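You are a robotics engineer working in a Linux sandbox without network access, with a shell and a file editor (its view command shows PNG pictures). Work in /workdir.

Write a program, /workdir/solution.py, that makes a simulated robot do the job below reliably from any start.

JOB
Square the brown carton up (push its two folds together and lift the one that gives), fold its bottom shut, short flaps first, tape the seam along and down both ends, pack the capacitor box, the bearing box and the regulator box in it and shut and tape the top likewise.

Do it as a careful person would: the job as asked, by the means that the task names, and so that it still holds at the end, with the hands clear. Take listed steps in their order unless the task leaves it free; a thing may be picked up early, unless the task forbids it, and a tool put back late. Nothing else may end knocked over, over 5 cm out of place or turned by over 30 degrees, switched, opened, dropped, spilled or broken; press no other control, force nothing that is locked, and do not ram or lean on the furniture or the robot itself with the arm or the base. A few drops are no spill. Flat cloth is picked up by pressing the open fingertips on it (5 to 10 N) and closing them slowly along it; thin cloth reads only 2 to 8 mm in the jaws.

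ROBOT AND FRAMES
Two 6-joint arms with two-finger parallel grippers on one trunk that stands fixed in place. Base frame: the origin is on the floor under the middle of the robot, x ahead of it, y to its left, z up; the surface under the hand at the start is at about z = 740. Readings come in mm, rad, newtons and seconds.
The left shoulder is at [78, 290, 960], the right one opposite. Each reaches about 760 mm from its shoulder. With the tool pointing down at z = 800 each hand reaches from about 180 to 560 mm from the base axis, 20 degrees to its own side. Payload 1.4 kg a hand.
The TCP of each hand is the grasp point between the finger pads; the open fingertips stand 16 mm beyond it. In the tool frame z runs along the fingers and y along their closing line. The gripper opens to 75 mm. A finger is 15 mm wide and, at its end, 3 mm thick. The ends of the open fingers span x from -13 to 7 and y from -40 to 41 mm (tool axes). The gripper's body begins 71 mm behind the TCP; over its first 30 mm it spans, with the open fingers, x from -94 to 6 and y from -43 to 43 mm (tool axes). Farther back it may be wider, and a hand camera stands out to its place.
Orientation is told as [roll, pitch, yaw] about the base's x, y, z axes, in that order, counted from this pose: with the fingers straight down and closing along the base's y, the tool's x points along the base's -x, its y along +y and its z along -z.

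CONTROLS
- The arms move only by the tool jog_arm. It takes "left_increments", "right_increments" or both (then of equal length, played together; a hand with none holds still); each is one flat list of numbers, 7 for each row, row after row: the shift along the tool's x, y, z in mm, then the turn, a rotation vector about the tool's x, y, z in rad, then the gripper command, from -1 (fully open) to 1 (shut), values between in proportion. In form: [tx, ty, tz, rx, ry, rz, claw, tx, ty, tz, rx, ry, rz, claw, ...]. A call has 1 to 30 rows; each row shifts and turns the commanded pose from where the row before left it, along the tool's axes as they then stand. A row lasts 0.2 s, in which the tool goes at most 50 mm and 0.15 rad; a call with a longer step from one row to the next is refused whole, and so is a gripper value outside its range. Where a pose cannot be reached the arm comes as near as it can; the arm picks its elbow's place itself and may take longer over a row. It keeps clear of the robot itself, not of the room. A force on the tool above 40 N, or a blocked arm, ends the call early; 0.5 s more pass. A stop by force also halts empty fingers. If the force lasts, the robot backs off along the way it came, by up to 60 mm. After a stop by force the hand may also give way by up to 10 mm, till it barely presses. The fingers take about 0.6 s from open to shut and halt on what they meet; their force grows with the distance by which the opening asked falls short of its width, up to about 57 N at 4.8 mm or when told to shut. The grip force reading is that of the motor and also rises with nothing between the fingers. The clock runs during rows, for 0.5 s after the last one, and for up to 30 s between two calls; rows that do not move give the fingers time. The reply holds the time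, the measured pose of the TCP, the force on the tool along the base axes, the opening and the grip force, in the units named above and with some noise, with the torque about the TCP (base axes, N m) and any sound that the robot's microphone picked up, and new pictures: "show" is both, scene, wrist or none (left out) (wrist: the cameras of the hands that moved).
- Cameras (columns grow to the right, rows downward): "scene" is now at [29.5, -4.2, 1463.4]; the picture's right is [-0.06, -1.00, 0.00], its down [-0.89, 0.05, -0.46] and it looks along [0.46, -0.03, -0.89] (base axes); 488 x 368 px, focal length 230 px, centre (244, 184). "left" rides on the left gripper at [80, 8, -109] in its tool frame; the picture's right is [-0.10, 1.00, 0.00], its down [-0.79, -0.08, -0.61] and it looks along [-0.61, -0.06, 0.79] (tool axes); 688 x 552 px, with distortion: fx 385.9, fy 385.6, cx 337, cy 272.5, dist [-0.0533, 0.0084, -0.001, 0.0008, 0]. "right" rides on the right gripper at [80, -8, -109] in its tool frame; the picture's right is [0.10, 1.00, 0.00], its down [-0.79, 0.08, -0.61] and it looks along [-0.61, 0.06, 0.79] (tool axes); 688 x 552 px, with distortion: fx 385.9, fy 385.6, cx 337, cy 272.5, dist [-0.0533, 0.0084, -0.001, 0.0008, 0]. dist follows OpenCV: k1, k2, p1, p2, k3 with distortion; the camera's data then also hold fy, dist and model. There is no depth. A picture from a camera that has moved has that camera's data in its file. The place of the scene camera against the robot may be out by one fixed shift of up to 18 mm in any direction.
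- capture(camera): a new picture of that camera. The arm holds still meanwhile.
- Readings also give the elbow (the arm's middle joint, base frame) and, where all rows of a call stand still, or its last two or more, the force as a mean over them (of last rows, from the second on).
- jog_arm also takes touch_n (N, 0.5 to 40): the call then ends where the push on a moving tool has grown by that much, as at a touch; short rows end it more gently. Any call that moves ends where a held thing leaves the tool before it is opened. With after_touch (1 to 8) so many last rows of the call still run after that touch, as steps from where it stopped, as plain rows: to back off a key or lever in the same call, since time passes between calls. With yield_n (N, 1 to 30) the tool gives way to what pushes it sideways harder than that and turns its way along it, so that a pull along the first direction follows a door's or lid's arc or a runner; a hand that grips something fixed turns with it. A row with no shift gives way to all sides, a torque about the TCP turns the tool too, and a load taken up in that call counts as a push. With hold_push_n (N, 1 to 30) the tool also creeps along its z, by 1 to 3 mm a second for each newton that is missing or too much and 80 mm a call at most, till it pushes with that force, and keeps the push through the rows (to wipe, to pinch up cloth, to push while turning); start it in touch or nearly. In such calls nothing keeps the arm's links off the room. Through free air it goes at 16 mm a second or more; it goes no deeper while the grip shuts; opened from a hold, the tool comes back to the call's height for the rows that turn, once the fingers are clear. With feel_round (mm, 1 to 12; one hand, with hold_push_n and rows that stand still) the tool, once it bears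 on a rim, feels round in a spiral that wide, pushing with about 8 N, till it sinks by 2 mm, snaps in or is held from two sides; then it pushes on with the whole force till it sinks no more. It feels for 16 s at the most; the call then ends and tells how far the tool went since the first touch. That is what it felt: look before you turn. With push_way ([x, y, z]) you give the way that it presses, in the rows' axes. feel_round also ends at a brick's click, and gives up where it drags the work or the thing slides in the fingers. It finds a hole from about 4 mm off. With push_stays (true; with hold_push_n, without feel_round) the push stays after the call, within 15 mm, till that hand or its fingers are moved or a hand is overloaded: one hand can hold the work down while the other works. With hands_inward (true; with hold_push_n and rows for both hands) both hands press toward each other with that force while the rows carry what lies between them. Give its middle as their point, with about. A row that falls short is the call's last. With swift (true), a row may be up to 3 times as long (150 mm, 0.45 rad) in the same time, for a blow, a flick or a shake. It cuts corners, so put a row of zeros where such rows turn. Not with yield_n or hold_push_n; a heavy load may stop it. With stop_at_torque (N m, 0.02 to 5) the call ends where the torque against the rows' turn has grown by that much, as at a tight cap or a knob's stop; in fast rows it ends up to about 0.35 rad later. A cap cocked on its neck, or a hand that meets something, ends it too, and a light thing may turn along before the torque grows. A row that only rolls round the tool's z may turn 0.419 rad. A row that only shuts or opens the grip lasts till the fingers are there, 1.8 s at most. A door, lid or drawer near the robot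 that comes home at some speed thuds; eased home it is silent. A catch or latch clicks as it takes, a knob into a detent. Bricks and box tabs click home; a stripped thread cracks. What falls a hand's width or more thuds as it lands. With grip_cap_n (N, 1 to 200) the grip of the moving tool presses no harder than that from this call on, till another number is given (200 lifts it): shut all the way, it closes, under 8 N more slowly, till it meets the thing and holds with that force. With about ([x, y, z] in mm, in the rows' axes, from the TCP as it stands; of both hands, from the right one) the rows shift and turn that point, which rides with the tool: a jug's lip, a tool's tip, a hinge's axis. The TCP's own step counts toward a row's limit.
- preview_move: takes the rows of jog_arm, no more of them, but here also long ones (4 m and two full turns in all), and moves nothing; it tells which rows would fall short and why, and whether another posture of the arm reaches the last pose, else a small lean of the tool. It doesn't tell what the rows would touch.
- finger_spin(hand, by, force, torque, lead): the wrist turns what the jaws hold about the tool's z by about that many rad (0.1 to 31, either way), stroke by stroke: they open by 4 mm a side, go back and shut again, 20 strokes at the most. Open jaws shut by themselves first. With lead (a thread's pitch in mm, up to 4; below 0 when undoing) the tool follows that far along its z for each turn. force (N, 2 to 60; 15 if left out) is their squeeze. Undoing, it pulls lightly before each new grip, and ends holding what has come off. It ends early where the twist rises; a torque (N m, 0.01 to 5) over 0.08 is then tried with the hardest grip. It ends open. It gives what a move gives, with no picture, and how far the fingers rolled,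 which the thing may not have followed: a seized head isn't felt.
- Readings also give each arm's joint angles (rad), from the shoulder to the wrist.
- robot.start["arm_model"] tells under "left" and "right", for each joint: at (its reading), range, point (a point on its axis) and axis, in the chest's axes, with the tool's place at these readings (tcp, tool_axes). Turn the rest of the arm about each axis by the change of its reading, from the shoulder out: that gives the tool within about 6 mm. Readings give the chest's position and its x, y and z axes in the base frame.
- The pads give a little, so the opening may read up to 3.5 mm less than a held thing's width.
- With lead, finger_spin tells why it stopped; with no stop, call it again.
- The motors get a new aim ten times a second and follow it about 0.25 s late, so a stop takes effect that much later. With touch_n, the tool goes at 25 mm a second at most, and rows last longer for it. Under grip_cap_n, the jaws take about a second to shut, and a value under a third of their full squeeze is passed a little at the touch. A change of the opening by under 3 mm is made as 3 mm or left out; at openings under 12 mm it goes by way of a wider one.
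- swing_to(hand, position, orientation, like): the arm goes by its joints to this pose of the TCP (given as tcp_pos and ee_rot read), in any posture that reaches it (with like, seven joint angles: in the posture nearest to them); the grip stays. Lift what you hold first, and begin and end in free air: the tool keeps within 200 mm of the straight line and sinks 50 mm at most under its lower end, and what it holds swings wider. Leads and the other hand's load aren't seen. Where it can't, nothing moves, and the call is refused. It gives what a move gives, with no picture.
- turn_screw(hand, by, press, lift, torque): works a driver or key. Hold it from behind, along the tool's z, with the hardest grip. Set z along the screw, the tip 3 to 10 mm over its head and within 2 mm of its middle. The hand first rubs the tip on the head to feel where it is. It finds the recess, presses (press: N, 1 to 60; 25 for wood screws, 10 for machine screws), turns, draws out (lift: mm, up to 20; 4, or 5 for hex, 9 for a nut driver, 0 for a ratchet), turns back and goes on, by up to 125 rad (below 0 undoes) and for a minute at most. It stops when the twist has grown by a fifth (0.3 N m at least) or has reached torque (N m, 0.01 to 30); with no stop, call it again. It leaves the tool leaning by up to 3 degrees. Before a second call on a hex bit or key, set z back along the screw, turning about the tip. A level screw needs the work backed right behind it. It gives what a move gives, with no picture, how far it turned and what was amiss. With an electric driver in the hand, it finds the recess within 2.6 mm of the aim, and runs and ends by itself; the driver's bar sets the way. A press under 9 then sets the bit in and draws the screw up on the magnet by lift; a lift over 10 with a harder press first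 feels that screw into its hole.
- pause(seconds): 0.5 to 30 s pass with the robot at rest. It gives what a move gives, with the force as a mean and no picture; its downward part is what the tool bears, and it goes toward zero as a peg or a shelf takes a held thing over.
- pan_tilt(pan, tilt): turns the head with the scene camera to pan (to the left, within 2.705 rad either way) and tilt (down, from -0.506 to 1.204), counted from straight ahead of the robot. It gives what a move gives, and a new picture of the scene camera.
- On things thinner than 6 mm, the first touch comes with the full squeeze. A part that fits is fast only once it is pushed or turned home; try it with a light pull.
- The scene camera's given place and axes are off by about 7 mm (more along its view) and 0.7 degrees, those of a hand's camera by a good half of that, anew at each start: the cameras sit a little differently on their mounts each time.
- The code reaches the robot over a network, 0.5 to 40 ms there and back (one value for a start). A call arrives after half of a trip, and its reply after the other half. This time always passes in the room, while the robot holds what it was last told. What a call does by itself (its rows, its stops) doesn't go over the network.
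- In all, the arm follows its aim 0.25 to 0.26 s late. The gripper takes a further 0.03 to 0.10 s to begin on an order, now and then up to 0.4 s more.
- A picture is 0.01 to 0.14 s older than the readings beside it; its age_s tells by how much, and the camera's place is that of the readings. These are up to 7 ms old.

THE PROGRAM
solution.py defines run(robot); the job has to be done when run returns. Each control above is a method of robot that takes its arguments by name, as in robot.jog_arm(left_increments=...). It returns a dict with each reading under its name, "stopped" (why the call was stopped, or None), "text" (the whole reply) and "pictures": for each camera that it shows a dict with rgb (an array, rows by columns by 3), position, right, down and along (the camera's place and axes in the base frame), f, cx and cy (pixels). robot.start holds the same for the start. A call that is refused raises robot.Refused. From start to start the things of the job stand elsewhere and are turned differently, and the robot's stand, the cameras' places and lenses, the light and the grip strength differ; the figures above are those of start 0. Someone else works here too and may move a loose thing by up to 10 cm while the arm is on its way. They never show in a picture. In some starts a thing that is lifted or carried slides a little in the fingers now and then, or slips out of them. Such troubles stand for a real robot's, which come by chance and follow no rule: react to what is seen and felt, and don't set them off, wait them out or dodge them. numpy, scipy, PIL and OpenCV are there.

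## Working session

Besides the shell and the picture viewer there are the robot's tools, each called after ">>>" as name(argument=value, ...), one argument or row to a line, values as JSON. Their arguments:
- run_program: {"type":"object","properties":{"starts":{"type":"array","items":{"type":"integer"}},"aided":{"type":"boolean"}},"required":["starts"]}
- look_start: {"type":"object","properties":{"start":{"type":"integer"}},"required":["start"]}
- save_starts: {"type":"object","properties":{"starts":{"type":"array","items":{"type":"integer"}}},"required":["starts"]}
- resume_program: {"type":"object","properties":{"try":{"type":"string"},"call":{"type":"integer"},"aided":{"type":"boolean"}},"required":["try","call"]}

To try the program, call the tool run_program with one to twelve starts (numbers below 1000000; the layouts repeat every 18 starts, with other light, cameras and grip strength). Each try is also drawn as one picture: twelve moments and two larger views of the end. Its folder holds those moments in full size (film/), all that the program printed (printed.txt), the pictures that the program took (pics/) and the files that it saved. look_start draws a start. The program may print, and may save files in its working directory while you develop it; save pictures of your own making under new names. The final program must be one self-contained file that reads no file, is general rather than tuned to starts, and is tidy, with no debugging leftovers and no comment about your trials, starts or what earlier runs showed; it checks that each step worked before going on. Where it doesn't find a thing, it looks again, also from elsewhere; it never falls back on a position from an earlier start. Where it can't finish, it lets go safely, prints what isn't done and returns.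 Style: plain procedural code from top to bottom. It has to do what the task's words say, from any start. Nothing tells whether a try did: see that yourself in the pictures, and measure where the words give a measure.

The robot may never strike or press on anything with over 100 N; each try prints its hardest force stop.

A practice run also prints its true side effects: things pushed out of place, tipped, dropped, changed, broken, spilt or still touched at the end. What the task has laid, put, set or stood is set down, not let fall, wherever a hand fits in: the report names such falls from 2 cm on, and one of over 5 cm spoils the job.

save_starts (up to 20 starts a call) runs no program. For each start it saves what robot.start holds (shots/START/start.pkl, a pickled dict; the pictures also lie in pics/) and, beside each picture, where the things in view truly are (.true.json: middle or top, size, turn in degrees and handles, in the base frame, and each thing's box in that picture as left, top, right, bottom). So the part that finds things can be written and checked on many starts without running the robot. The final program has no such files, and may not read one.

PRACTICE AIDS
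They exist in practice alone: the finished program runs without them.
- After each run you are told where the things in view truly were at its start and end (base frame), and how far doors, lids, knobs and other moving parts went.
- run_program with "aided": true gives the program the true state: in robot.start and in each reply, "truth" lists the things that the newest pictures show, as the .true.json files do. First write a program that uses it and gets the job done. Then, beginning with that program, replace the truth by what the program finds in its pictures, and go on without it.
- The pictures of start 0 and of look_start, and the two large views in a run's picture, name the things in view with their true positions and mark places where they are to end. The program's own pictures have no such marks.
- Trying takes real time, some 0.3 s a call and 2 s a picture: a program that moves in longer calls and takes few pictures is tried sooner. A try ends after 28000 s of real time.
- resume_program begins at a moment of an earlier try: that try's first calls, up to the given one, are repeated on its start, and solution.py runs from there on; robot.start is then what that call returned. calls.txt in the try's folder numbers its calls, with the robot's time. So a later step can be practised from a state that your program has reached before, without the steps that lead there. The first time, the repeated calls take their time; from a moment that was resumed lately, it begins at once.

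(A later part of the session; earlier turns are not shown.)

>>> run_program(
  starts=[317,318,319,320,321,322,323,324,325,326,327,328],
)

```text
start 317: the program ran to its end; ended at 1091 s after 720 calls; force stops 0; side effects: none; picture: runs/179_start317/film.png
truly, at the start (base frame, mm): brown carton middle [340.0, -143.0, 742.0], turned -88.0 degrees; capacitor box middle [232.0, 101.0, 758.0], turned -39.0 degrees; brown carton inside top [296.0, -145.0, 818.0], turned -88.0 degrees; bearing box middle [504.0, 117.0, 754.0], turned 130.0 degrees; regulator box middle [437.0, 233.0, 762.0], turned -48.0 degrees; brown carton left wall middle [339.0, -108.0, 748.0], turned to 2.0 degrees (shut 90.0, open 0.0); brown carton left top flap middle [423.0, -105.0, 748.0], turned to 0.0 degrees (shut 90.0, open 0.0); brown carton front top flap middle [429.0, -140.0, 742.0], turned to 0.0 degrees (shut 90.0, open 0.0); brown carton left bottom flap middle [254.0, -112.0, 748.0], turned to 0.0 degrees (shut 90.0, open 0.0); brown carton front bottom flap middle [251.0, -147.0, 742.0], turned to 0.0 degrees (shut 90.0, open 0.0); brown carton back wall middle [346.0, -293.0, 751.0], turned to 178.0 degrees (shut 90.0, open 0.0); brown carton back top flap middle [435.0, -289.0, 751.0], turned to 0.0 degrees (shut 90.0, open 0.0); brown carton back bottom flap middle [258.0, -297.0, 751.0], turned to 0.0 degrees (shut 90.0, open 0.0); carton leaflet middle [710.0, -177.0, 873.0], turned -77.0 degrees; red tape gun middle [367.0, -548.0, 769.0], turned 3.0 degrees
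truly, at the end (base frame, mm): brown carton middle [499.0, -60.0, 792.0], turned -87.0 degrees; red tape gun middle [363.0, -545.0, 769.0], turned 0.0 degrees; brown carton left wall middle [416.0, 44.0, 792.0], turned to 87.5 degrees (shut 90.0, open 0.0); brown carton left top flap middle [420.0, 6.0, 836.0], turned to 95.1 degrees (shut 90.0, open 0.0)
truly, parts that move: brown carton left wall turns from 90 (shut) to 0 (open) degrees: 2 at the start, 2 to 135 on the way, 87.5 at the end; brown carton left top flap turns from 90 (shut) to 0 (open) degrees: 0 at the start, -0.4 to 172 on the way, 95.1 at the end; brown carton front top flap turns from 90 (shut) to 0 (open) degrees: 0 at the start, -6.4 to 90.5 on the way, 90.4 at the end; brown carton left bottom flap turns from 90 (shut) to 0 (open) degrees: 0 at the start, -0.6 to 172 on the way, 89.7 at the end; brown carton front bottom flap turns from 90 (shut) to 0 (open) degrees: 0 at the start, -6 to 90.2 on the way, 90 at the end; brown carton back wall turns from 90 (shut) to 0 (open) degrees: 178 at the start, 45 to 178 on the way, 92.5 at the end; brown carton back top flap turns from 90 (shut) to 0 (open) degrees: 0 at the start, -4.7 to 90.3 on the way, 90.2 at the end; brown carton back bottom flap turns from 90 (shut) to 0 (open) degrees: 0 at the start, -10.3 to 90.3 on the way, 90.1 at the end
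The carton is packed, shut and taped.

start 318: the program ran to its end; ended at 983 s after 673 calls; force stops 0; side effects: none; picture: runs/179_start318/film.png
truly, at the start (base frame, mm): brown carton middle [437.0, -228.0, 742.0], turned -83.0 degrees; capacitor box middle [405.0, -35.0, 758.0], turned -55.0 degrees; brown carton inside top [393.0, -233.0, 818.0], turned -83.0 degrees; bearing box middle [550.0, -30.0, 754.0], turned -40.0 degrees; regulator box middle [605.0, 68.0, 762.0], turned -153.0 degrees; brown carton front bottom flap middle [349.0, -239.0, 742.0], turned to 0.0 degrees (shut 90.0, open 0.0); brown carton left bottom flap middle [349.0, -203.0, 748.0], turned to 0.0 degrees (shut 90.0, open 0.0); brown carton back bottom flap middle [367.0, -387.0, 751.0], turned to 0.0 degrees (shut 90.0, open 0.0); brown carton left wall middle [433.0, -193.0, 748.0], turned to 2.0 degrees (shut 90.0, open 0.0); brown carton back wall middle [455.0, -377.0, 751.0], turned to 178.0 degrees (shut 90.0, open 0.0); brown carton left top flap middle [517.0, -183.0, 748.0], turned to 0.0 degrees (shut 90.0, open 0.0); brown carton front top flap middle [525.0, -217.0, 742.0], turned to 0.0 degrees (shut 90.0, open 0.0); brown carton back top flap middle [543.0, -366.0, 751.0], turned to 0.0 degrees (shut 90.0, open 0.0)
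truly, at the end (base frame, mm): brown carton middle [515.0, -81.0, 792.0], turned -93.0 degrees; red tape gun middle [496.0, -641.0, 769.0], turned 5.0 degrees; brown carton right wall middle [433.0, -191.0, 792.0], turned to 88.7 degrees (shut 90.0, open 0.0)
truly, parts that move: brown carton front bottom flap turns from 90 (shut) to 0 (open) degrees: 0 at the start, -11.5 to 90.4 on the way, 90.1 at the end; brown carton left bottom flap turns from 90 (shut) to 0 (open) degrees: 0 at the start, 0 to 164.7 on the way, 89.7 at the end; brown carton back bottom flap turns from 90 (shut) to 0 (open) degrees: 0 at the start, -6.5 to 90.4 on the way, 90.2 at the end; brown carton left wall turns from 90 (shut) to 0 (open) degrees: 2 at the start, 2 to 133.4 on the way, 88.7 at the end; brown carton back wall turns from 90 (shut) to 0 (open) degrees: 178 at the start, 46.6 to 178 on the way, 91.3 at the end; brown carton left top flap turns from 90 (shut) to 0 (open) degrees: 0 at the start, -0.3 to 172 on the way, 92.5 at the end; brown carton front top flap turns from 90 (shut) to 0 (open) degrees: 0 at the start, -6 to 90.4 on the way, 90.4 at the end; brown carton back top flap turns from 90 (shut) to 0 (open) degrees: 0 at the start, -7 to 90.5 on the way, 90.5 at the end
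The carton is packed, shut and taped.

start 319: the program ran to its end; ended at 974 s after 664 calls; force stops 0; side effects: none; picture: runs/179_start319/film.png
truly, at the start (base frame, mm): brown carton middle [468.0, -87.0, 742.0], turned -102.0 degrees; capacitor box middle [257.0, 167.0, 758.0], turned -68.0 degrees; brown carton inside top [425.0, -78.0, 818.0], turned -102.0 degrees; bearing box middle [605.0, 115.0, 754.0], turned -73.0 degrees; regulator box middle [409.0, 190.0, 762.0], turned 120.0 degrees; brown carton back bottom flap middle [350.0, -215.0, 751.0], turned to 0.0 degrees (shut 90.0, open 0.0); brown carton front bottom flap middle [381.0, -69.0, 742.0], turned to 0.0 degrees (shut 90.0, open 0.0); brown carton left bottom flap middle [392.0, -35.0, 748.0], turned to 0.0 degrees (shut 90.0, open 0.0); brown carton back wall middle [437.0, -234.0, 751.0], turned to 178.0 degrees (shut 90.0, open 0.0); brown carton left wall middle [475.0, -53.0, 748.0], turned to 2.0 degrees (shut 90.0, open 0.0); brown carton back top flap middle [524.0, -252.0, 751.0], turned to 0.0 degrees (shut 90.0, open 0.0); brown carton front top flap middle [555.0, -106.0, 742.0], turned to 0.0 degrees (shut 90.0, open 0.0); brown carton left top flap middle [559.0, -70.0, 748.0], turned to 0.0 degrees (shut 90.0, open 0.0)
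truly, at the end (base frame, mm): brown carton middle [505.0, -65.0, 792.0], turned -87.0 degrees; red tape gun middle [412.0, -571.0, 769.0], turned 11.0 degrees; brown carton left wall middle [422.0, 40.0, 792.0], turned to 87.8 degrees (shut 90.0, open 0.0); brown carton left top flap middle [426.0, 2.0, 836.0], turned to 94.7 degrees (shut 90.0, open 0.0)
truly, parts that move: brown carton back bottom flap turns from 90 (shut) to 0 (open) degrees: 0 at the start, -6.3 to 90.4 on the way, 90.2 at the end; brown carton front bottom flap turns from 90 (shut) to 0 (open) degrees: 0 at the start, -5.4 to 90.5 on the way, 90.2 at the end; brown carton left bottom flap turns from 90 (shut) to 0 (open) degrees: 0 at the start, -0.1 to 172 on the way, 91.3 at the end; brown carton back wall turns from 90 (shut) to 0 (open) degrees: 178 at the start, 45 to 178 on the way, 92.2 at the end; brown carton left wall turns from 90 (shut) to 0 (open) degrees: 2 at the start, 2 to 135 on the way, 87.8 at the end; brown carton back top flap turns from 90 (shut) to 0 (open) degrees: 0 at the start, -4.1 to 90.4 on the way, 90.4 at the end; brown carton front top flap turns from 90 (shut) to 0 (open) degrees: 0 at the start, -5.1 to 90.5 on the way, 90.5 at the end; brown carton left top flap turns from 90 (shut) to 0 (open) degrees: 0 at the start, 0 to 172 on the way, 94.7 at the end
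The carton is packed, shut and taped.

start 320: the program ran to its end; ended at 1066 s after 707 calls; force stops 0; side effects: none; picture: runs/179_start320/film.png
truly, at the start (base frame, mm): brown carton middle [417.0, -188.0, 742.0], turned -61.0 degrees; capacitor box middle [414.0, 105.0, 758.0], turned -90.0 degrees; brown carton inside top [378.0, -210.0, 818.0], turned -61.0 degrees; bearing box middle [513.0, 166.0, 754.0], turned 126.0 degrees; regulator box middle [618.0, -21.0, 762.0], turned -139.0 degrees; brown carton left bottom flap middle [325.0, -199.0, 748.0], turned to 0.0 degrees (shut 90.0, open 0.0); brown carton front bottom flap middle [339.0, -231.0, 742.0], turned to 0.0 degrees (shut 90.0, open 0.0); brown carton left wall middle [400.0, -158.0, 748.0], turned to 2.0 degrees (shut 90.0, open 0.0); brown carton back bottom flap middle [412.0, -362.0, 751.0], turned to 0.0 degrees (shut 90.0, open 0.0); brown carton left top flap middle [474.0, -116.0, 748.0], turned to 0.0 degrees (shut 90.0, open 0.0); brown carton front top flap middle [495.0, -145.0, 742.0], turned to 0.0 degrees (shut 90.0, open 0.0); brown carton back wall middle [489.0, -319.0, 751.0], turned to 178.0 degrees (shut 90.0, open 0.0); brown carton back top flap middle [567.0, -276.0, 751.0], turned to 0.0 degrees (shut 90.0, open 0.0)
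truly, at the end (base frame, mm): brown carton middle [513.0, -64.0, 792.0], turned -88.0 degrees; red tape gun middle [465.0, -621.0, 769.0], turned 2.0 degrees; brown carton left wall middle [432.0, 42.0, 792.0], turned to 87.4 degrees (shut 90.0, open 0.0); brown carton left top flap middle [435.0, 4.0, 836.0], turned to 94.5 degrees (shut 90.0, open 0.0)
truly, parts that move: brown carton left bottom flap turns from 90 (shut) to 0 (open) degrees: 0 at the start, 0 to 172 on the way, 89.8 at the end; brown carton front bottom flap turns from 90 (shut) to 0 (open) degrees: 0 at the start, -8.7 to 90.5 on the way, 90.1 at the end; brown carton left wall turns from 90 (shut) to 0 (open) degrees: 2 at the start, 2 to 135 on the way, 87.4 at the end; brown carton back bottom flap turns from 90 (shut) to 0 (open) degrees: 0 at the start, -4.9 to 90.6 on the way, 90.2 at the end; brown carton left top flap turns from 90 (shut) to 0 (open) degrees: 0 at the start, 0 to 172 on the way, 94.5 at the end; brown carton front top flap turns from 90 (shut) to 0 (open) degrees: 0 at the start, -4.9 to 90.4 on the way, 90.4 at the end; brown carton back wall turns from 90 (shut) to 0 (open) degrees: 178 at the start, 45 to 178 on the way, 92.6 at the end; brown carton back top flap turns from 90 (shut) to 0 (open) degrees: 0 at the start, -6.4 to 90.5 on the way, 90.4 at the end
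The carton is packed, shut and taped.

start 321: the program ran to its end; ended at 948 s after 624 calls; force stops 0; side effects: none; picture: runs/179_start321/film.png
truly, at the start (base frame, mm): brown carton middle [350.0, 5.0, 742.0], turned -85.0 degrees; capacitor box middle [532.0, 264.0, 758.0], turned 0.0 degrees; brown carton inside top [306.0, 2.0, 818.0], turned -85.0 degrees; bearing box middle [614.0, 100.0, 754.0], turned 90.0 degrees; regulator box middle [438.0, 223.0, 762.0], turned 109.0 degrees; brown carton back bottom flap middle [274.0, -151.0, 751.0], turned to 0.0 degrees (shut 90.0, open 0.0); brown carton front bottom flap middle [262.0, -2.0, 742.0], turned to 0.0 degrees (shut 90.0, open 0.0); brown carton left bottom flap middle [263.0, 33.0, 748.0], turned to 0.0 degrees (shut 90.0, open 0.0); brown carton back wall middle [362.0, -144.0, 751.0], turned to 178.0 degrees (shut 90.0, open 0.0); brown carton left wall middle [348.0, 40.0, 748.0], turned to 2.0 degrees (shut 90.0, open 0.0); brown carton back top flap middle [451.0, -137.0, 751.0], turned to 0.0 degrees (shut 90.0, open 0.0); brown carton front top flap middle [439.0, 12.0, 742.0], turned to 0.0 degrees (shut 90.0, open 0.0); brown carton left top flap middle [432.0, 47.0, 748.0], turned to 0.0 degrees (shut 90.0, open 0.0)
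truly, at the end (base frame, mm): brown carton middle [515.0, -62.0, 792.0], turned -88.0 degrees; red tape gun middle [530.0, -494.0, 769.0], turned 27.0 degrees; brown carton left wall middle [434.0, 43.0, 792.0], turned to 87.4 degrees (shut 90.0, open 0.0); brown carton left top flap middle [437.0, 5.0, 836.0], turned to 95.3 degrees (shut 90.0, open 0.0)
truly, parts that move: brown carton back bottom flap turns from 90 (shut) to 0 (open) degrees: 0 at the start, -5.8 to 90.3 on the way, 90.1 at the end; brown carton front bottom flap turns from 90 (shut) to 0 (open) degrees: 0 at the start, -7.9 to 90.4 on the way, 90 at the end; brown carton left bottom flap turns from 90 (shut) to 0 (open) degrees: 0 at the start, 0 to 172 on the way, 89.7 at the end; brown carton back wall turns from 90 (shut) to 0 (open) degrees: 178 at the start, 45 to 178 on the way, 92.6 at the end; brown carton left wall turns from 90 (shut) to 0 (open) degrees: 2 at the start, 2 to 135 on the way, 87.4 at the end; brown carton back top flap turns from 90 (shut) to 0 (open) degrees: 0 at the start, -4.6 to 90.4 on the way, 90.4 at the end; brown carton front top flap turns from 90 (shut) to 0 (open) degrees: 0 at the start, -5 to 90.5 on the way, 90.4 at the end; brown carton left top flap turns from 90 (shut) to 0 (open) degrees: 0 at the start, 0 to 172 on the way, 95.3 at the end
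The carton is packed, shut and taped.

start 322: the program ran to its end; ended at 506 s after 370 calls; force stops 0; side effects: none; picture: runs/179_start322/film.png
truly, at the start (base frame, mm): brown carton middle [375.0, -67.0, 742.0], turned -87.0 degrees; capacitor box middle [365.0, 196.0, 758.0], turned -130.0 degrees; brown carton inside top [330.0, -69.0, 818.0], turned -87.0 degrees; bearing box middle [471.0, 190.0, 754.0], turned 100.0 degrees; regulator box middle [423.0, 92.0, 762.0], turned 172.0 degrees; brown carton front bottom flap middle [286.0, -72.0, 742.0], turned to 0.0 degrees (shut 90.0, open 0.0); brown carton left bottom flap middle [288.0, -36.0, 748.0], turned to 0.0 degrees (shut 90.0, open 0.0); brown carton left wall middle [373.0, -32.0, 748.0], turned to 2.0 degrees (shut 90.0, open 0.0); brown carton back bottom flap middle [293.0, -221.0, 751.0], turned to 0.0 degrees (shut 90.0, open 0.0); brown carton back wall middle [382.0, -217.0, 751.0], turned to 178.0 degrees (shut 90.0, open 0.0); brown carton front top flap middle [463.0, -63.0, 742.0], turned to 0.0 degrees (shut 90.0, open 0.0); brown carton left top flap middle [458.0, -28.0, 748.0], turned to 0.0 degrees (shut 90.0, open 0.0); brown carton back top flap middle [471.0, -213.0, 751.0], turned to 0.0 degrees (shut 90.0, open 0.0); red tape gun middle [374.0, -470.0, 769.0], turned 10.0 degrees; carton leaflet middle [748.0, -53.0, 873.0], turned -87.0 degrees
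truly, at the end (base frame, mm): brown carton middle [487.0, -152.0, 742.0], turned -98.0 degrees; capacitor box middle [282.0, 280.0, 758.0], turned 177.0 degrees; bearing box middle [282.0, 398.0, 754.0], turned 177.0 degrees; regulator box middle [384.0, 335.0, 762.0], turned 178.0 degrees; red tape gun middle [371.0, -465.0, 769.0], turned 9.0 degrees; brown carton right bottom flap middle [430.0, -222.0, 820.0], turned to 90.1 degrees (shut 90.0, open 0.0); brown carton back bottom flap middle [399.0, -146.0, 899.0], turned to -5.5 degrees (shut 90.0, open 0.0)
truly, parts that move: brown carton front bottom flap turns from 90 (shut) to 0 (open) degrees: 0 at the start, -11.6 to 1.3 on the way, 0 at the end; brown carton left bottom flap turns from 90 (shut) to 0 (open) degrees: 0 at the start, 0 to 163.4 on the way, 53.1 at the end; brown carton left wall turns from 90 (shut) to 0 (open) degrees: 2 at the start, 2 to 135 on the way, 87.4 at the end; brown carton back bottom flap turns from 90 (shut) to 0 (open) degrees: 0 at the start, -15.3 to 7.8 on the way, -5.5 at the end; brown carton back wall turns from 90 (shut) to 0 (open) degrees: 178 at the start, 45 to 178 on the way, 92.6 at the end; brown carton front top flap turns from 90 (shut) to 0 (open) degrees: 0 at the start, -3.9 to 33 on the way, 13.6 at the end; brown carton left top flap turns from 90 (shut) to 0 (open) degrees: 0 at the start, -45.1 to 4.2 on the way, -29.1 at the end; brown carton back top flap turns from 90 (shut) to 0 (open) degrees: 0 at the start, -1.4 to 3.2 on the way, -0.8 at the end
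Stopped because the near long flap did not fold. Not done: fold the near long flap of the bottom; tape the bottom; lay the tape gun down after the bottom; slide the carton back after the bottom; lay the carton on its side; stand the carton upright; pack the capacitor box; pack the bearing box; pack the regulator box; fold the short flaps of the top; take the tape gun for the top; fold the far long flap of the top; fold the near long flap of the top; tape the top; lay the tape gun down after the top; slide the carton back after the top; put the tape gun back.

start 323: the program ran to its end; ended at 918 s after 602 calls; force stops 0; side effects: none; picture: runs/179_start323/film.png
truly, at the start (base frame, mm): brown carton middle [290.0, -25.0, 742.0], turned -90.0 degrees; capacitor box middle [392.0, 158.0, 758.0], turned -68.0 degrees; brown carton inside top [245.0, -25.0, 818.0], turned -90.0 degrees; bearing box middle [414.0, 297.0, 754.0], turned 44.0 degrees; regulator box middle [501.0, 176.0, 762.0], turned 169.0 degrees; brown carton back wall middle [290.0, -175.0, 751.0], turned to 178.0 degrees (shut 90.0, open 0.0); brown carton left wall middle [290.0, 10.0, 748.0], turned to 2.0 degrees (shut 90.0, open 0.0); brown carton front top flap middle [379.0, -25.0, 742.0], turned to 0.0 degrees (shut 90.0, open 0.0); brown carton back top flap middle [379.0, -175.0, 751.0], turned to 0.0 degrees (shut 90.0, open 0.0); brown carton left top flap middle [375.0, 10.0, 748.0], turned to 0.0 degrees (shut 90.0, open 0.0); brown carton front bottom flap middle [201.0, -25.0, 742.0], turned to 0.0 degrees (shut 90.0, open 0.0); brown carton back bottom flap middle [201.0, -175.0, 751.0], turned to 0.0 degrees (shut 90.0, open 0.0); brown carton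 left bottom flap middle [205.0, 10.0, 748.0], turned to 0.0 degrees (shut 90.0, open 0.0); carton leaflet middle [669.0, -100.0, 873.0], turned -90.0 degrees; red tape gun middle [304.0, -466.0, 769.0], turned 10.0 degrees
truly, at the end (base frame, mm): brown carton middle [507.0, -63.0, 792.0], turned -86.0 degrees; red tape gun middle [302.0, -471.0, 769.0], turned 7.0 degrees; brown carton left wall middle [423.0, 40.0, 792.0], turned to 87.4 degrees (shut 90.0, open 0.0); brown carton left top flap middle [427.0, 2.0, 836.0], turned to 94.7 degrees (shut 90.0, open 0.0)
truly, parts that move: brown carton back wall turns from 90 (shut) to 0 (open) degrees: 178 at the start, 45.4 to 178 on the way, 92.6 at the end; brown carton left wall turns from 90 (shut) to 0 (open) degrees: 2 at the start, 2 to 134.6 on the way, 87.4 at the end; brown carton front top flap turns from 90 (shut) to 0 (open) degrees: 0 at the start, -6.6 to 90.4 on the way, 90.4 at the end; brown carton back top flap turns from 90 (shut) to 0 (open) degrees: 0 at the start, -3.9 to 90.4 on the way, 90.4 at the end; brown carton left top flap turns from 90 (shut) to 0 (open) degrees: 0 at the start, -1.2 to 172 on the way, 94.7 at the end; brown carton front bottom flap turns from 90 (shut) to 0 (open) degrees: 0 at the start, -4.8 to 90.4 on the way, 90.2 at the end; brown carton back bottom flap turns from 90 (shut) to 0 (open) degrees: 0 at the start, -5.9 to 90.3 on the way, 90 at the end; brown carton left bottom flap turns from 90 (shut) to 0 (open) degrees: 0 at the start, 0 to 172 on the way, 93.9 at the end
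The carton is packed, shut and taped.

start 324: the program ran to its end; ended at 929 s after 608 calls; force stops 0; side effects: none; picture: runs/179_start324/film.png
truly, at the start (base frame, mm): brown carton middle [332.0, -89.0, 742.0], turned -85.0 degrees; capacitor box middle [369.0, 84.0, 758.0], turned -72.0 degrees; brown carton inside top [288.0, -93.0, 818.0], turned -85.0 degrees; bearing box middle [536.0, 183.0, 754.0], turned 44.0 degrees; regulator box middle [416.0, 187.0, 762.0], turned 102.0 degrees; brown carton left wall middle [329.0, -54.0, 748.0], turned to 2.0 degrees (shut 90.0, open 0.0); brown carton left bottom flap middle [245.0, -62.0, 748.0], turned to 0.0 degrees (shut 90.0, open 0.0); brown carton front bottom flap middle [244.0, -97.0, 742.0], turned to 0.0 degrees (shut 90.0, open 0.0); brown carton back wall middle [346.0, -238.0, 751.0], turned to 178.0 degrees (shut 90.0, open 0.0); brown carton back bottom flap middle [257.0, -246.0, 751.0], turned to 0.0 degrees (shut 90.0, open 0.0); brown carton left top flap middle [414.0, -46.0, 748.0], turned to 0.0 degrees (shut 90.0, open 0.0); brown carton front top flap middle [421.0, -81.0, 742.0], turned to 0.0 degrees (shut 90.0, open 0.0); brown carton back top flap middle [434.0, -230.0, 751.0], turned to 0.0 degrees (shut 90.0, open 0.0); red tape gun middle [426.0, -434.0, 769.0], turned 14.0 degrees
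truly, at the end (base frame, mm): brown carton middle [503.0, -69.0, 792.0], turned -89.0 degrees; red tape gun middle [434.0, -441.0, 769.0], turned 9.0 degrees; brown carton left wall middle [423.0, 37.0, 792.0], turned to 87.4 degrees (shut 90.0, open 0.0); brown carton left top flap middle [426.0, -1.0, 836.0], turned to 95.1 degrees (shut 90.0, open 0.0)
truly, parts that move: brown carton left wall turns from 90 (shut) to 0 (open) degrees: 2 at the start, 2 to 135 on the way, 87.4 at the end; brown carton left bottom flap turns from 90 (shut) to 0 (open) degrees: 0 at the start, 0 to 172 on the way, 89.7 at the end; brown carton front bottom flap turns from 90 (shut) to 0 (open) degrees: 0 at the start, -5.7 to 90.4 on the way, 90 at the end; brown carton back wall turns from 90 (shut) to 0 (open) degrees: 178 at the start, 45 to 178 on the way, 92.6 at the end; brown carton back bottom flap turns from 90 (shut) to 0 (open) degrees: 0 at the start, -5.4 to 90.3 on the way, 90 at the end; brown carton left top flap turns from 90 (shut) to 0 (open) degrees: 0 at the start, -4.2 to 172 on the way, 95.1 at the end; brown carton front top flap turns from 90 (shut) to 0 (open) degrees: 0 at the start, -6.3 to 90.5 on the way, 90.4 at the end; brown carton back top flap turns from 90 (shut) to 0 (open) degrees: 0 at the start, -5.1 to 90.4 on the way, 90.3 at the end
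The carton is packed, shut and taped.

start 325: the program ran to its end; ended at 943 s after 648 calls; force stops 0; side effects: none; picture: runs/179_start325/film.png
truly, at the start (base frame, mm): brown carton middle [445.0, -152.0, 742.0], turned -88.0 degrees; capacitor box middle [353.0, 257.0, 758.0], turned 151.0 degrees; brown carton inside top [401.0, -153.0, 818.0], turned -88.0 degrees; bearing box middle [486.0, 185.0, 754.0], turned -122.0 degrees; regulator box middle [378.0, 42.0, 762.0], turned 155.0 degrees; brown carton front bottom flap middle [356.0, -155.0, 742.0], turned to 0.0 degrees (shut 90.0, open 0.0); brown carton left bottom flap middle [359.0, -119.0, 748.0], turned to 0.0 degrees (shut 90.0, open 0.0); brown carton back bottom flap middle [361.0, -304.0, 751.0], turned to 0.0 degrees (shut 90.0, open 0.0); brown carton left wall middle [444.0, -116.0, 748.0], turned to 2.0 degrees (shut 90.0, open 0.0); brown carton back wall middle [450.0, -301.0, 751.0], turned to 178.0 degrees (shut 90.0, open 0.0); brown carton front top flap middle [534.0, -149.0, 742.0], turned to 0.0 degrees (shut 90.0, open 0.0); brown carton left top flap middle [529.0, -114.0, 748.0], turned to 0.0 degrees (shut 90.0, open 0.0); brown carton back top flap middle [539.0, -298.0, 751.0], turned to 0.0 degrees (shut 90.0, open 0.0); red tape gun middle [467.0, -522.0, 769.0], turned 9.0 degrees
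truly, at the end (base frame, mm): brown carton middle [521.0, -71.0, 792.0], turned -90.0 degrees; red tape gun middle [479.0, -522.0, 769.0], turned 11.0 degrees; brown carton left wall middle [445.0, 38.0, 792.0], turned to 87.4 degrees (shut 90.0, open 0.0)
truly, parts that move: brown carton front bottom flap turns from 90 (shut) to 0 (open) degrees: 0 at the start, -8.3 to 90.4 on the way, 90 at the end; brown carton left bottom flap turns from 90 (shut) to 0 (open) degrees: 0 at the start, 0 to 166.9 on the way, 89.7 at the end; brown carton back bottom flap turns from 90 (shut) to 0 (open) degrees: 0 at the start, -5.8 to 90.4 on the way, 90.1 at the end; brown carton left wall turns from 90 (shut) to 0 (open) degrees: 2 at the start, 2 to 135 on the way, 87.4 at the end; brown carton back wall turns from 90 (shut) to 0 (open) degrees: 178 at the start, 45 to 178 on the way, 92.6 at the end; brown carton front top flap turns from 90 (shut) to 0 (open) degrees: 0 at the start, -4.1 to 90.2 on the way, 90.1 at the end; brown carton left top flap turns from 90 (shut) to 0 (open) degrees: 0 at the start, 0 to 172 on the way, 91.5 at the end; brown carton back top flap turns from 90 (shut) to 0 (open) degrees: 0 at the start, -5.8 to 90.4 on the way, 90.4 at the end
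The carton is packed, shut and taped.

start 326: the program ran to its end; ended at 944 s after 623 calls; force stops 0; side effects: none; picture: runs/179_start326/film.png
truly, at the start (base frame, mm): brown carton middle [472.0, -201.0, 742.0], turned -88.0 degrees; capacitor box middle [511.0, -22.0, 758.0], turned 82.0 degrees; brown carton inside top [428.0, -202.0, 818.0], turned -88.0 degrees; bearing box middle [266.0, 55.0, 754.0], turned 83.0 degrees; regulator box middle [365.0, -45.0, 762.0], turned -175.0 degrees; brown carton back bottom flap middle [388.0, -353.0, 751.0], turned to 0.0 degrees (shut 90.0, open 0.0); brown carton front bottom flap middle [384.0, -203.0, 742.0], turned to 0.0 degrees (shut 90.0, open 0.0); brown carton left bottom flap middle [386.0, -168.0, 748.0], turned to 0.0 degrees (shut 90.0, open 0.0); brown carton back wall middle [476.0, -351.0, 751.0], turned to 178.0 degrees (shut 90.0, open 0.0); brown carton left wall middle [471.0, -166.0, 748.0], turned to 2.0 degrees (shut 90.0, open 0.0); brown carton back top flap middle [565.0, -348.0, 751.0], turned to 0.0 degrees (shut 90.0, open 0.0); brown carton front top flap middle [561.0, -198.0, 742.0], turned to 0.0 degrees (shut 90.0, open 0.0); brown carton left top flap middle [556.0, -163.0, 748.0], turned to 0.0 degrees (shut 90.0, open 0.0); red tape gun middle [414.0, -621.0, 769.0], turned 24.0 degrees
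truly, at the end (base frame, mm): brown carton middle [511.0, -77.0, 792.0], turned -91.0 degrees; red tape gun middle [406.0, -616.0, 769.0], turned 29.0 degrees; brown carton left wall middle [435.0, 33.0, 792.0], turned to 87.4 degrees (shut 90.0, open 0.0)
truly, parts that move: brown carton back bottom flap turns from 90 (shut) to 0 (open) degrees: 0 at the start, -4.5 to 90.3 on the way, 90.1 at the end; brown carton front bottom flap turns from 90 (shut) to 0 (open) degrees: 0 at the start, -8.8 to 90.3 on the way, 90 at the end; brown carton left bottom flap turns from 90 (shut) to 0 (open) degrees: 0 at the start, 0 to 172 on the way, 89.7 at the end; brown carton back wall turns from 90 (shut) to 0 (open) degrees: 178 at the start, 45 to 178 on the way, 92.6 at the end; brown carton left wall turns from 90 (shut) to 0 (open) degrees: 2 at the start, 2 to 135 on the way, 87.4 at the end; brown carton back top flap turns from 90 (shut) to 0 (open) degrees: 0 at the start, -8.7 to 90.4 on the way, 90.4 at the end; brown carton front top flap turns from 90 (shut) to 0 (open) degrees: 0 at the start, -5.6 to 90.3 on the way, 90.3 at the end; brown carton left top flap turns from 90 (shut) to 0 (open) degrees: 0 at the start, -0.9 to 169.9 on the way, 90.7 at the end
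The carton is packed, shut and taped.

start 327: the program ran to its end; ended at 849 s after 587 calls; force stops 0; side effects: none; picture: runs/179_start327/film.png
truly, at the start (base frame, mm): capacitor box middle [516.0, -5.0, 758.0], turned 11.0 degrees; brown carton inside top [482.0, -195.0, 818.0], turned -103.0 degrees; bearing box middle [303.0, -87.0, 754.0], turned 14.0 degrees; regulator box middle [454.0, 195.0, 762.0], turned -26.0 degrees; brown carton back bottom flap middle [405.0, -331.0, 751.0], turned to 0.0 degrees (shut 90.0, open 0.0); brown carton right bottom flap middle [400.0, -366.0, 744.0], turned to -0.0 degrees (shut 90.0, open 0.0); brown carton front bottom flap middle [439.0, -185.0, 742.0], turned to 0.0 degrees (shut 90.0, open 0.0); brown carton left bottom flap middle [451.0, -152.0, 748.0], turned to 0.0 degrees (shut 90.0, open 0.0); brown carton back wall middle [491.0, -351.0, 751.0], turned to 178.0 degrees (shut 90.0, open 0.0); brown carton left wall middle [533.0, -171.0, 748.0], turned to 2.0 degrees (shut 90.0, open 0.0); brown carton back top flap middle [578.0, -372.0, 751.0], turned to 0.0 degrees (shut 90.0, open 0.0); brown carton front top flap middle [612.0, -226.0, 742.0], turned to 0.0 degrees (shut 90.0, open 0.0); brown carton left top flap middle [616.0, -191.0, 748.0], turned to 0.0 degrees (shut 90.0, open 0.0); red tape gun middle [472.0, -609.0, 769.0], turned -7.0 degrees
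truly, at the end (base frame, mm): brown carton middle [513.0, -71.0, 792.0], turned -90.0 degrees; red tape gun middle [473.0, -616.0, 769.0], turned -6.0 degrees; brown carton left wall middle [436.0, 38.0, 792.0], turned to 87.4 degrees (shut 90.0, open 0.0); brown carton left top flap middle [438.0, 0.0, 839.0], turned to 90.5 degrees (shut 90.0, open 0.0)
truly, parts that move: brown carton back bottom flap turns from 90 (shut) to 0 (open) degrees: 0 at the start, -5 to 90.5 on the way, 90.2 at the end; brown carton right bottom flap turns from 90 (shut) to 0 (open) degrees: -0 at the start, -0 to 172 on the way, 89.8 at the end; brown carton front bottom flap turns from 90 (shut) to 0 (open) degrees: 0 at the start, -5.7 to 90.4 on the way, 90.2 at the end; brown carton left bottom flap turns from 90 (shut) to 0 (open) degrees: 0 at the start, 0 to 172 on the way, 89.8 at the end; brown carton back wall turns from 90 (shut) to 0 (open) degrees: 178 at the start, 45 to 178 on the way, 92.6 at the end; brown carton left wall turns from 90 (shut) to 0 (open) degrees: 2 at the start, 2 to 135 on the way, 87.4 at the end; brown carton back top flap turns from 90 (shut) to 0 (open) degrees: 0 at the start, -5.6 to 90.4 on the way, 90.3 at the end; brown carton front top flap turns from 90 (shut) to 0 (open) degrees: 0 at the start, -5.5 to 90.4 on the way, 90.3 at the end
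The carton is packed, shut and taped.

start 328: the program ran to its end; ended at 823 s after 562 calls; force stops 0; side effects: none; picture: runs/179_start328/film.png
truly, at the start (base frame, mm): brown carton middle [440.0, -175.0, 742.0], turned -90.0 degrees; capacitor box middle [302.0, -25.0, 758.0], turned -4.0 degrees; brown carton inside top [395.0, -175.0, 818.0], turned -90.0 degrees; bearing box middle [430.0, 42.0, 754.0], turned 141.0 degrees; regulator box middle [361.0, 126.0, 762.0], turned -96.0 degrees; brown carton back bottom flap middle [351.0, -325.0, 751.0], turned to 0.0 degrees (shut 90.0, open 0.0); brown carton back wall middle [440.0, -325.0, 751.0], turned to 178.0 degrees (shut 90.0, open 0.0); brown carton front bottom flap middle [351.0, -175.0, 742.0], turned to 0.0 degrees (shut 90.0, open 0.0); brown carton left bottom flap middle [355.0, -140.0, 748.0], turned to 0.0 degrees (shut 90.0, open 0.0); brown carton back top flap middle [529.0, -325.0, 751.0], turned to 0.0 degrees (shut 90.0, open 0.0); brown carton left wall middle [440.0, -140.0, 748.0], turned to 2.0 degrees (shut 90.0, open 0.0); brown carton front top flap middle [529.0, -175.0, 742.0], turned to 0.0 degrees (shut 90.0, open 0.0); brown carton left top flap middle [525.0, -140.0, 748.0], turned to 0.0 degrees (shut 90.0, open 0.0); red tape gun middle [454.0, -616.0, 769.0], turned 10.0 degrees
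truly, at the end (base frame, mm): brown carton middle [510.0, -63.0, 792.0], turned -89.0 degrees; red tape gun middle [455.0, -612.0, 769.0], turned 13.0 degrees; brown carton left wall middle [431.0, 45.0, 792.0], turned to 87.4 degrees (shut 90.0, open 0.0); brown carton left top flap middle [433.0, 7.0, 836.0], turned to 94.8 degrees (shut 90.0, open 0.0)
truly, parts that move: brown carton back bottom flap turns from 90 (shut) to 0 (open) degrees: 0 at the start, -5.7 to 90.3 on the way, 90.1 at the end; brown carton back wall turns from 90 (shut) to 0 (open) degrees: 178 at the start, 45 to 178 on the way, 92.6 at the end; brown carton front bottom flap turns from 90 (shut) to 0 (open) degrees: 0 at the start, -5.9 to 90.3 on the way, 90.1 at the end; brown carton left bottom flap turns from 90 (shut) to 0 (open) degrees: 0 at the start, 0 to 172 on the way, 89.8 at the end; brown carton back top flap turns from 90 (shut) to 0 (open) degrees: 0 at the start, -4.7 to 90.5 on the way, 90.4 at the end; brown carton left wall turns from 90 (shut) to 0 (open) degrees: 2 at the start, 2 to 135 on the way, 87.4 at the end; brown carton front top flap turns from 90 (shut) to 0 (open) degrees: 0 at the start, -5.1 to 90.4 on the way, 90.4 at the end; brown carton left top flap turns from 90 (shut) to 0 (open) degrees: 0 at the start, -1.5 to 172 on the way, 94.8 at the end
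The carton is packed, shut and taped.
```

```bash
cd /workdir; ls runs/179_start322/pics/*.png | sed 's/.*\///; s/.png//' | tr '\n' ' '; cat dev/sh2.py
```

```text
000_left 000_right 000_scene 002_scene 003_scene 005_scene 007_scene 009_scene 010_left 011_right 012_scene 013_scene 014_scene 015_scene 017_left 020_left 029_left 033_left 041_left 053_scene 055_left 058_left 067_scene 068_scene 071_scene 089_scene 090_scene 093_scene 103_scene 104_scene 106_scene 110_scene 112_right 114_right 132_scene 133_scene 135_scene 139_scene 141_right 143_right 170_scene 171_scene 173_scene 177_scene 179_left 200_scene 201_scene 203_right 211_scene 213_right 220_scene 222_scene 246_scene 248_scene 256_scene 258_scene 278_scene 280_scene 300_scene 302_scene 322_scene 324_scene 344_scene 346_scene 365_scene 367_scene 393_scene 394_scene 396_right 403_scene import sys,glob,os,cv2,numpy as np
# usage: sh2.py RUN.start a-b[,c] cols width [camera]  (the run's own pics/ folder)
a=sys.argv[1].split("."); run=f"/workdir/runs/{int(a[0]):03d}_start{a[1]}"
fs=[]
cam=sys.argv[5] if len(sys.argv)>5 else '*'
for p in sys.argv[2].split(','):
    lo,hi=(list(map(int,p.split('-')))*2)[:2] if '-' not in p else map(int,p.split('-'))
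    fs+=[f for f in sorted(glob.glob(f'{run}/pics/*_{cam}.png')) if lo<=int(os.path.basename(f).split('_')[0])<=hi]
cols=int(sys.argv[3]); w=int(sys.argv[4]); h=w*4//5
W=np.zeros((-(-len(fs)//cols)*h,cols*w,3),np.uint8)
crop=[int(v) for v in os.environ.get('CROP','40,280,120,420').split(',')]
for i,f in enumerate(fs):
    im=cv2.imread(f)
    im=im[crop[0]:crop[1],crop[2]:crop[3]] if im.shape[1]==488 else im[::-1,::-1]
    im=cv2.resize(im,(w,h),interpolation=cv2.INTER_CUBIC if im.shape[1]<w else cv2.INTER_AREA)
    cv2.putText(im,os.path.basename(f)[:-4],(4,14),0,.5,(0,255,255),1)
    W[i//cols*h:i//cols*h+h,i%cols*w:i%cols*w+w]=im
cv2.imwrite('/workdir/pics/s.png',W); print(len(fs))
```

View /workdir/runs/179_start322/film.png

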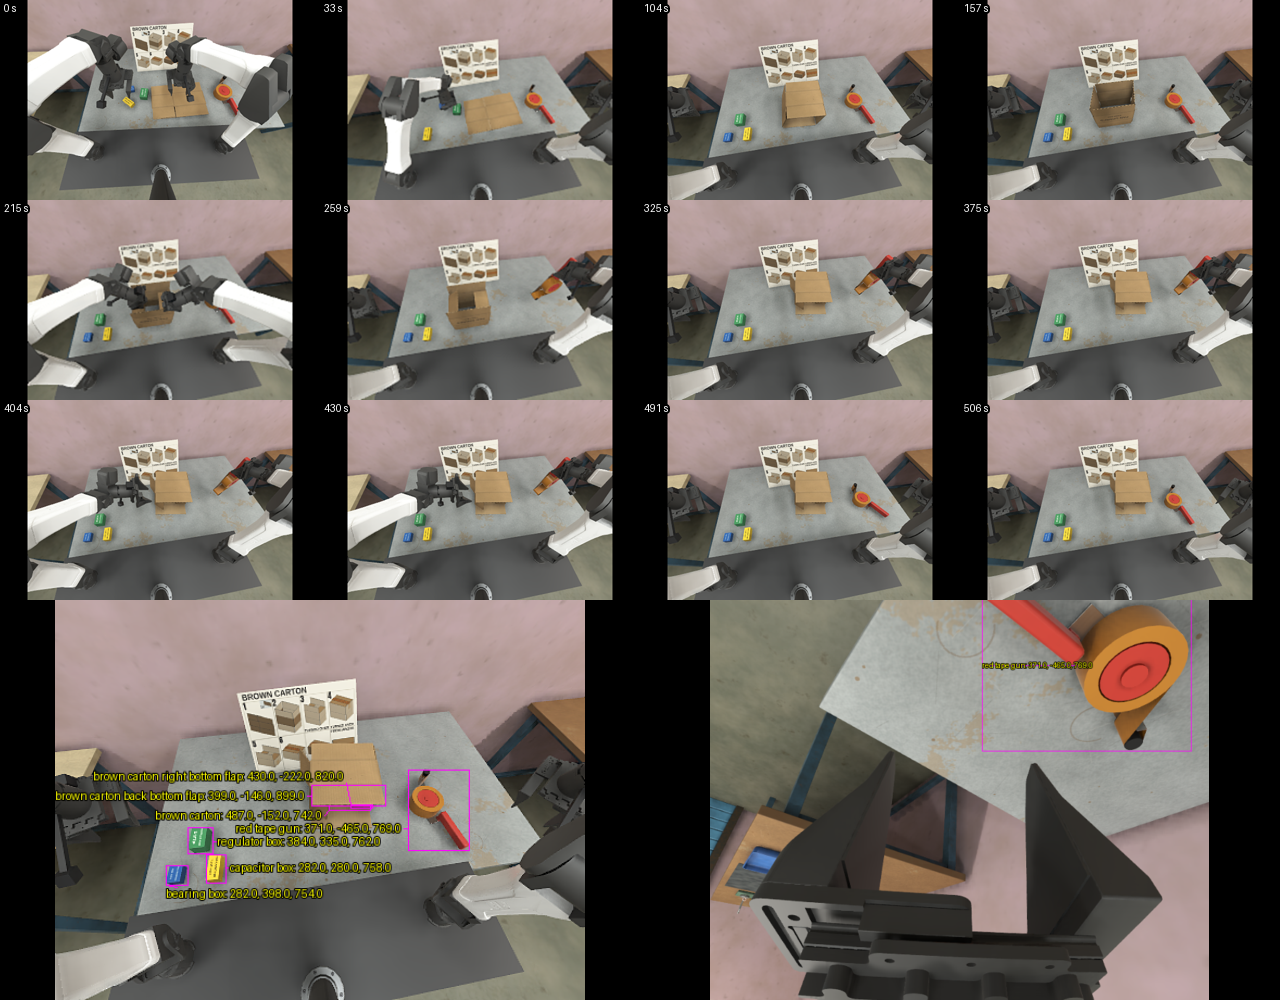

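```bash
cd /workdir; CROP=70,250,140,365 python3 dev/sh2.py 179.322 170,177,179,200,211,220,222,246,248 3 480; sed -n '160,240p' runs/179_start322/calls.txt | awk '{printf "%s:%s%s ", $1,$2,substr($4,1,1)}'
```

```text
9
160:210.7j 161:211.4j 162:212.3j 163:213.2j 164:214.3j 165:215.2j 166:216.1j 167:217.0j 168:218.2j 169:219.1j 170:219.9j 171:220.9j 172:223.6j 173:224.3j 174:225.2j 175:226.1j 176:230.4j 177:230.4c 178:230.6c 179:234.2j 180:234.2c 181:236.0j 182:237.1j 183:240.0j 184:240.9j 185:242.2j 186:245.0j 187:245.0c 188:249.0j 189:249.0c 190:250.7j 191:251.4j 192:252.5j 193:259.1j 194:260.4j 195:260.4c 196:264.6j 197:264.6c 198:265.9j 199:267.0j 200:269.5j 201:275.1j 202:280.2j 203:281.1j 204:281.8j 205:282.7j 206:283.4j 207:288.9j 208:294.0j 209:294.9j 210:295.6j 211:296.5j 212:297.2j 213:302.7j 214:309.2p 215:312.3j 216:313.2j 217:313.9j 218:313.9c 219:316.0j 220:316.0c 221:317.4j 222:318.3j 223:319.0j 224:319.7j 225:320.6j 226:321.3j 227:324.8j 228:324.8c 229:328.7j 230:328.7c 231:330.0j 232:331.1j 233:332.4j 234:333.1j 235:334.2j 236:335.3j 237:336.0j 238:337.1j 239:338.2j 240:339.1j 
```

View /workdir/pics/s.png

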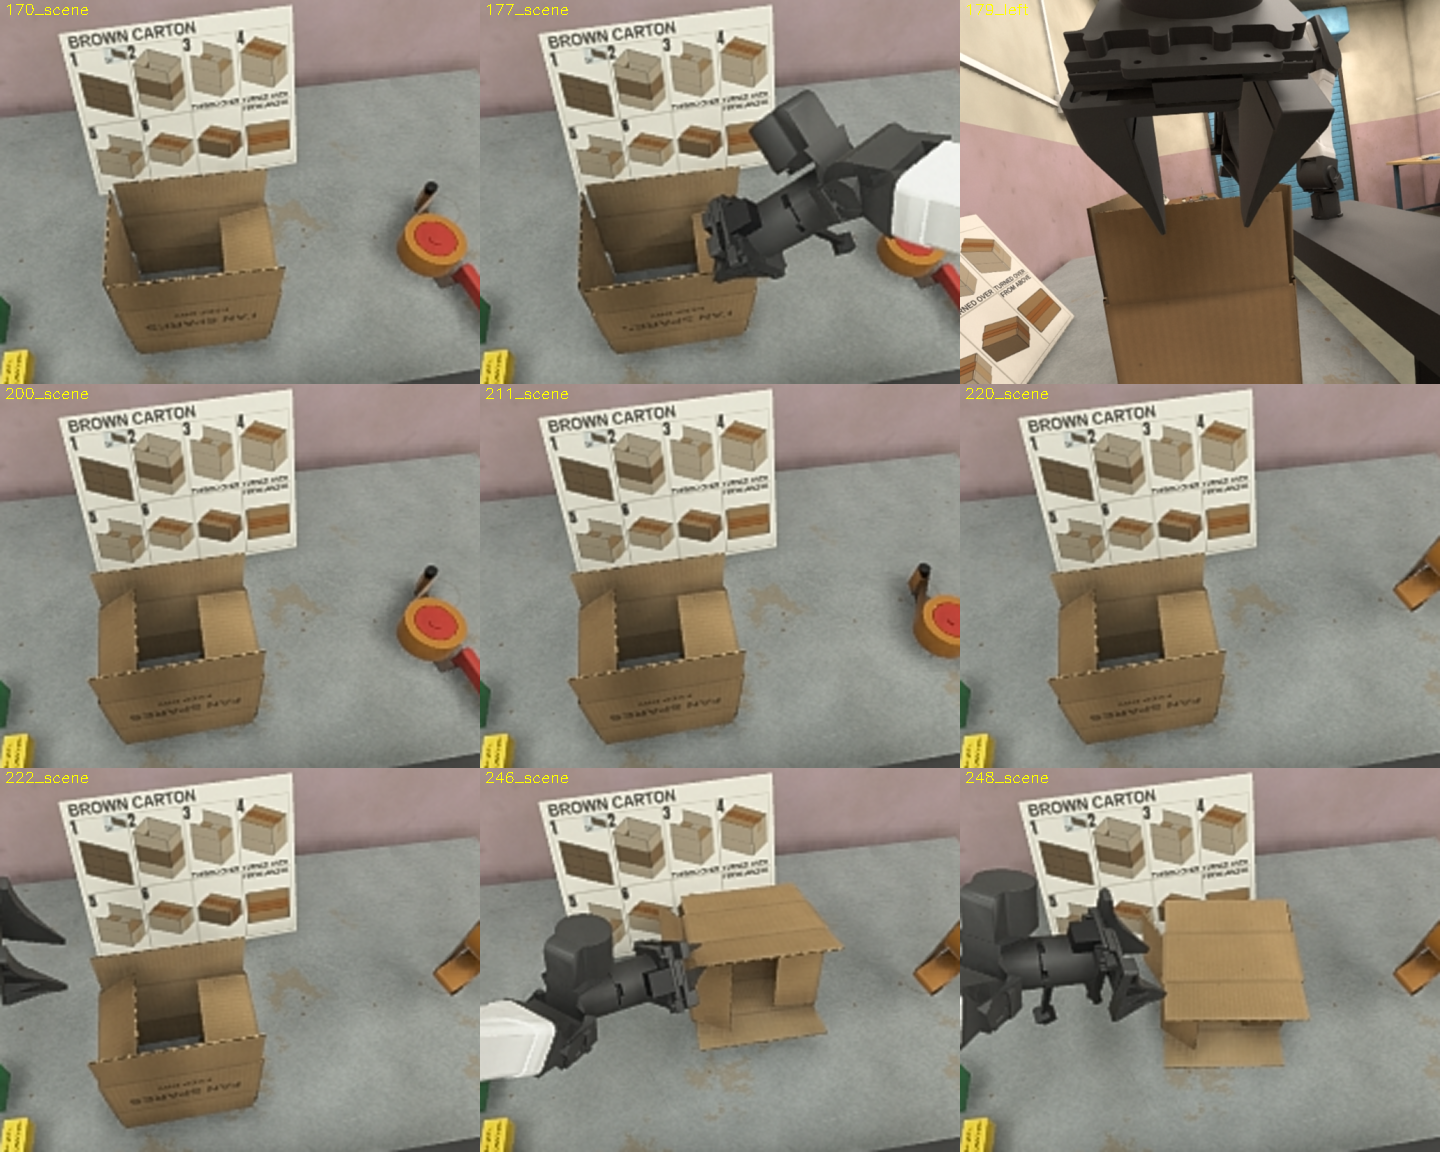

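```bash
cd /workdir/src; grep -n "^def " b_look.py | tr '\n' ' '; sed -n '/^def project/,/^def /p;/^def edge_offset/,/^def /p;/^def carton_shape/,/^def /p;/^def look(/,/^def /p;/^def search/,/^def /p' b_look.py; cat vt.py | cut -c1-250 | head -24
```

```text
5:def table_colour(view, rgb): 15:def view_of(camera, picture): 40:def look(camera, swing=0.0): 48:def project(view, points): 53:def point_at(view, pixel, height): 58:def sample(view, image, points): 64:def likeness(view, colour): 76:def evidence(view, colour): 92:def agreement(view, shape): 110:def fit(view, shape_of, guess, steps, stiffness=0.0): 127:def best_fit(view, kinds, steps, stiffness=0.0): 135:def displacement(view, shape, pivot): 144:def inside_table(place): 149:def patches(view, colour, height, least): 164:def prism(outline, low, high): 168:def disc(x, y, radius): 172:def box_shape(name, size, numbers): 178:def fingertip_shape(pose, numbers): 184:def carton_shape(carton, numbers): 202:def known_carton(**changes): 217:def gun_shape(view, place, G): 223:def resting_gun(lie, numbers): 229:def resting_gun_shape(view, lie, numbers): 235:def find_table(view): 248:def find_clutter(view): 256:def calibrate_head_camera(before): 286:def more_and_more_views(hand): 298:def search(thing, find, hand="left"): 306:def box_in(view, name): 318:def carton_in(view, least=0.3, **changes): 333:def gun_in(view): 351:def look_at_carton(): 355:def carton_seems_moved(): 365:def confirm_carton(): 373:def offset_in(view, hand, thing, shape, limit, pivot=0 * Z): 386:def carton_offset(hand, pivot=0 * Z): 397:def edge_offset(view, edge, way): 405:def locate_boxes(): 411:def sight_packed(names): 423:def locate_gun(): 427:def gun_offset(): 432:def survey(): def look(camera, swing=0.0):
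    if camera == "scene" and swing != state["head"]:
        ask("pan_tilt", pan=swing - 0.15, tilt=1.0)
        state["head"] = swing
    view = view_of(camera, ask("capture", camera=camera)["pictures"][camera])
    return dict(view, clutter=state["clutter"]) if camera == "scene" and not swing else view


def project(view, points):
def project(view, points):
    local = (points - view["place"]) @ view["axes"]
    return view["centre"] + view["f"] * local[..., :2] / np.maximum(local[..., 2:], 20)


def point_at(view, pixel, height):
def carton_shape(carton, numbers):
    x, y, yaw, skew = numbers
    along, across, _ = turn(yaw * Z).T
    lying = carton["stance"] == "lying"
    up, side = (-across, Z) if lying else (Z, across)
    slant, normal = np.cos(skew) * along + np.sin(skew) * side, np.sin(skew) * along - np.cos(skew) * side
    length, width = (LENGTH / 2 + BOARD * np.sin(skew)) * along, (WIDTH / 2 + BOARD * np.sin(skew)) * slant
    depth = (HEIGHT + (BOARD / 2 if carton["floor"] else FLAP)) * up
    rim = vec(x, y, TABLE) + (width + HEIGHT / 2 * up + 2 * BOARD * np.cos(skew) ** 2 * Z if lying else depth)
    floor = rim - depth + vec(length + width, length - width, width - length, -length - width)
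    shape = [("card", floor)] if carton["floor"] else []
    for name, hinge, half, inward in (("near", rim - width, length, side), ("far", rim + width, length, -side),
                                      ("left", rim - length, width, normal), ("right", rim + length, width, -normal)):
        for reach in (-depth, FLAP * blend(up, inward, carton["flaps"][name])):
            shape.append(("card", hinge + vec(half, -half, reach + half, reach - half)))
    return shape


def known_carton(**changes):
def search(thing, find, hand="left"):
    for view in more_and_more_views(hand):
        found = find(view)
        if found:
            return found
    raise RuntimeError(f"the {thing} is not to be seen")


def box_in(view, name):
def edge_offset(view, edge, way):
    """The shift along a way from the expected edge of the card to where it ends; none against a brown background."""
    line = edge + np.arange(-35, 45)[:, None] * way
    beyond = np.argmax(np.r_[0, np.cumsum(sample(view, likeness(view, "card"), line) - 0.75)]) - 35
    note("edge", beyond)
    return beyond * way * (-25 < beyond < 38)


def locate_boxes():
import os; 
exec(open('/workdir/src/util.py').read()); DEV['quiet']=1
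def pics(run,cams=('scene',)):
    W={}
    for k,kind,extra in states(run):
        if kind in('capture','pan_tilt'):
            for c,p in extra.items():
                if c in cams:
                    p=dict(p,rgb=cv2.imread(f'{rundir(run)}/c{k:04d}_{c}.png')[:,:,::-1].copy())
                    if int(str(run).split('.')[0])<73:
                        state['white']=W; state['mounts']=MOUNTS; state['handled']=set()
                        if 't' not in W:
                            state['bare table']=vec(*itertools.product(range(280, 570, 10), range(-620, 330, 10), [TABLE]))
                            if c=='scene': find_table(view_of(c,p)); W['t']=state['table']
                        state['table']=W.get('t')
                    if 'carton' in state:
                        state['carton'].setdefault('floor',state['carton'].get('taped',False))
                        if state['carton']['stance']=='flat': state['carton']['stance']='lying'
                    yield k,c,p
MOUNTS={}
tiles=[]
def tile(view,shape,text='',size=320,pad=.15,colour=None):
    im=(cv2.cvtColor(view['hsv'],cv2.COLOR_HSV2BGR)*140).clip(0,255).astype(np.uint8)
    if colour: im=cv2.cvtColor((evidence(view,colour)*127+128).astype(np.uint8),cv2.COLOR_GRAY2BGR)
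```

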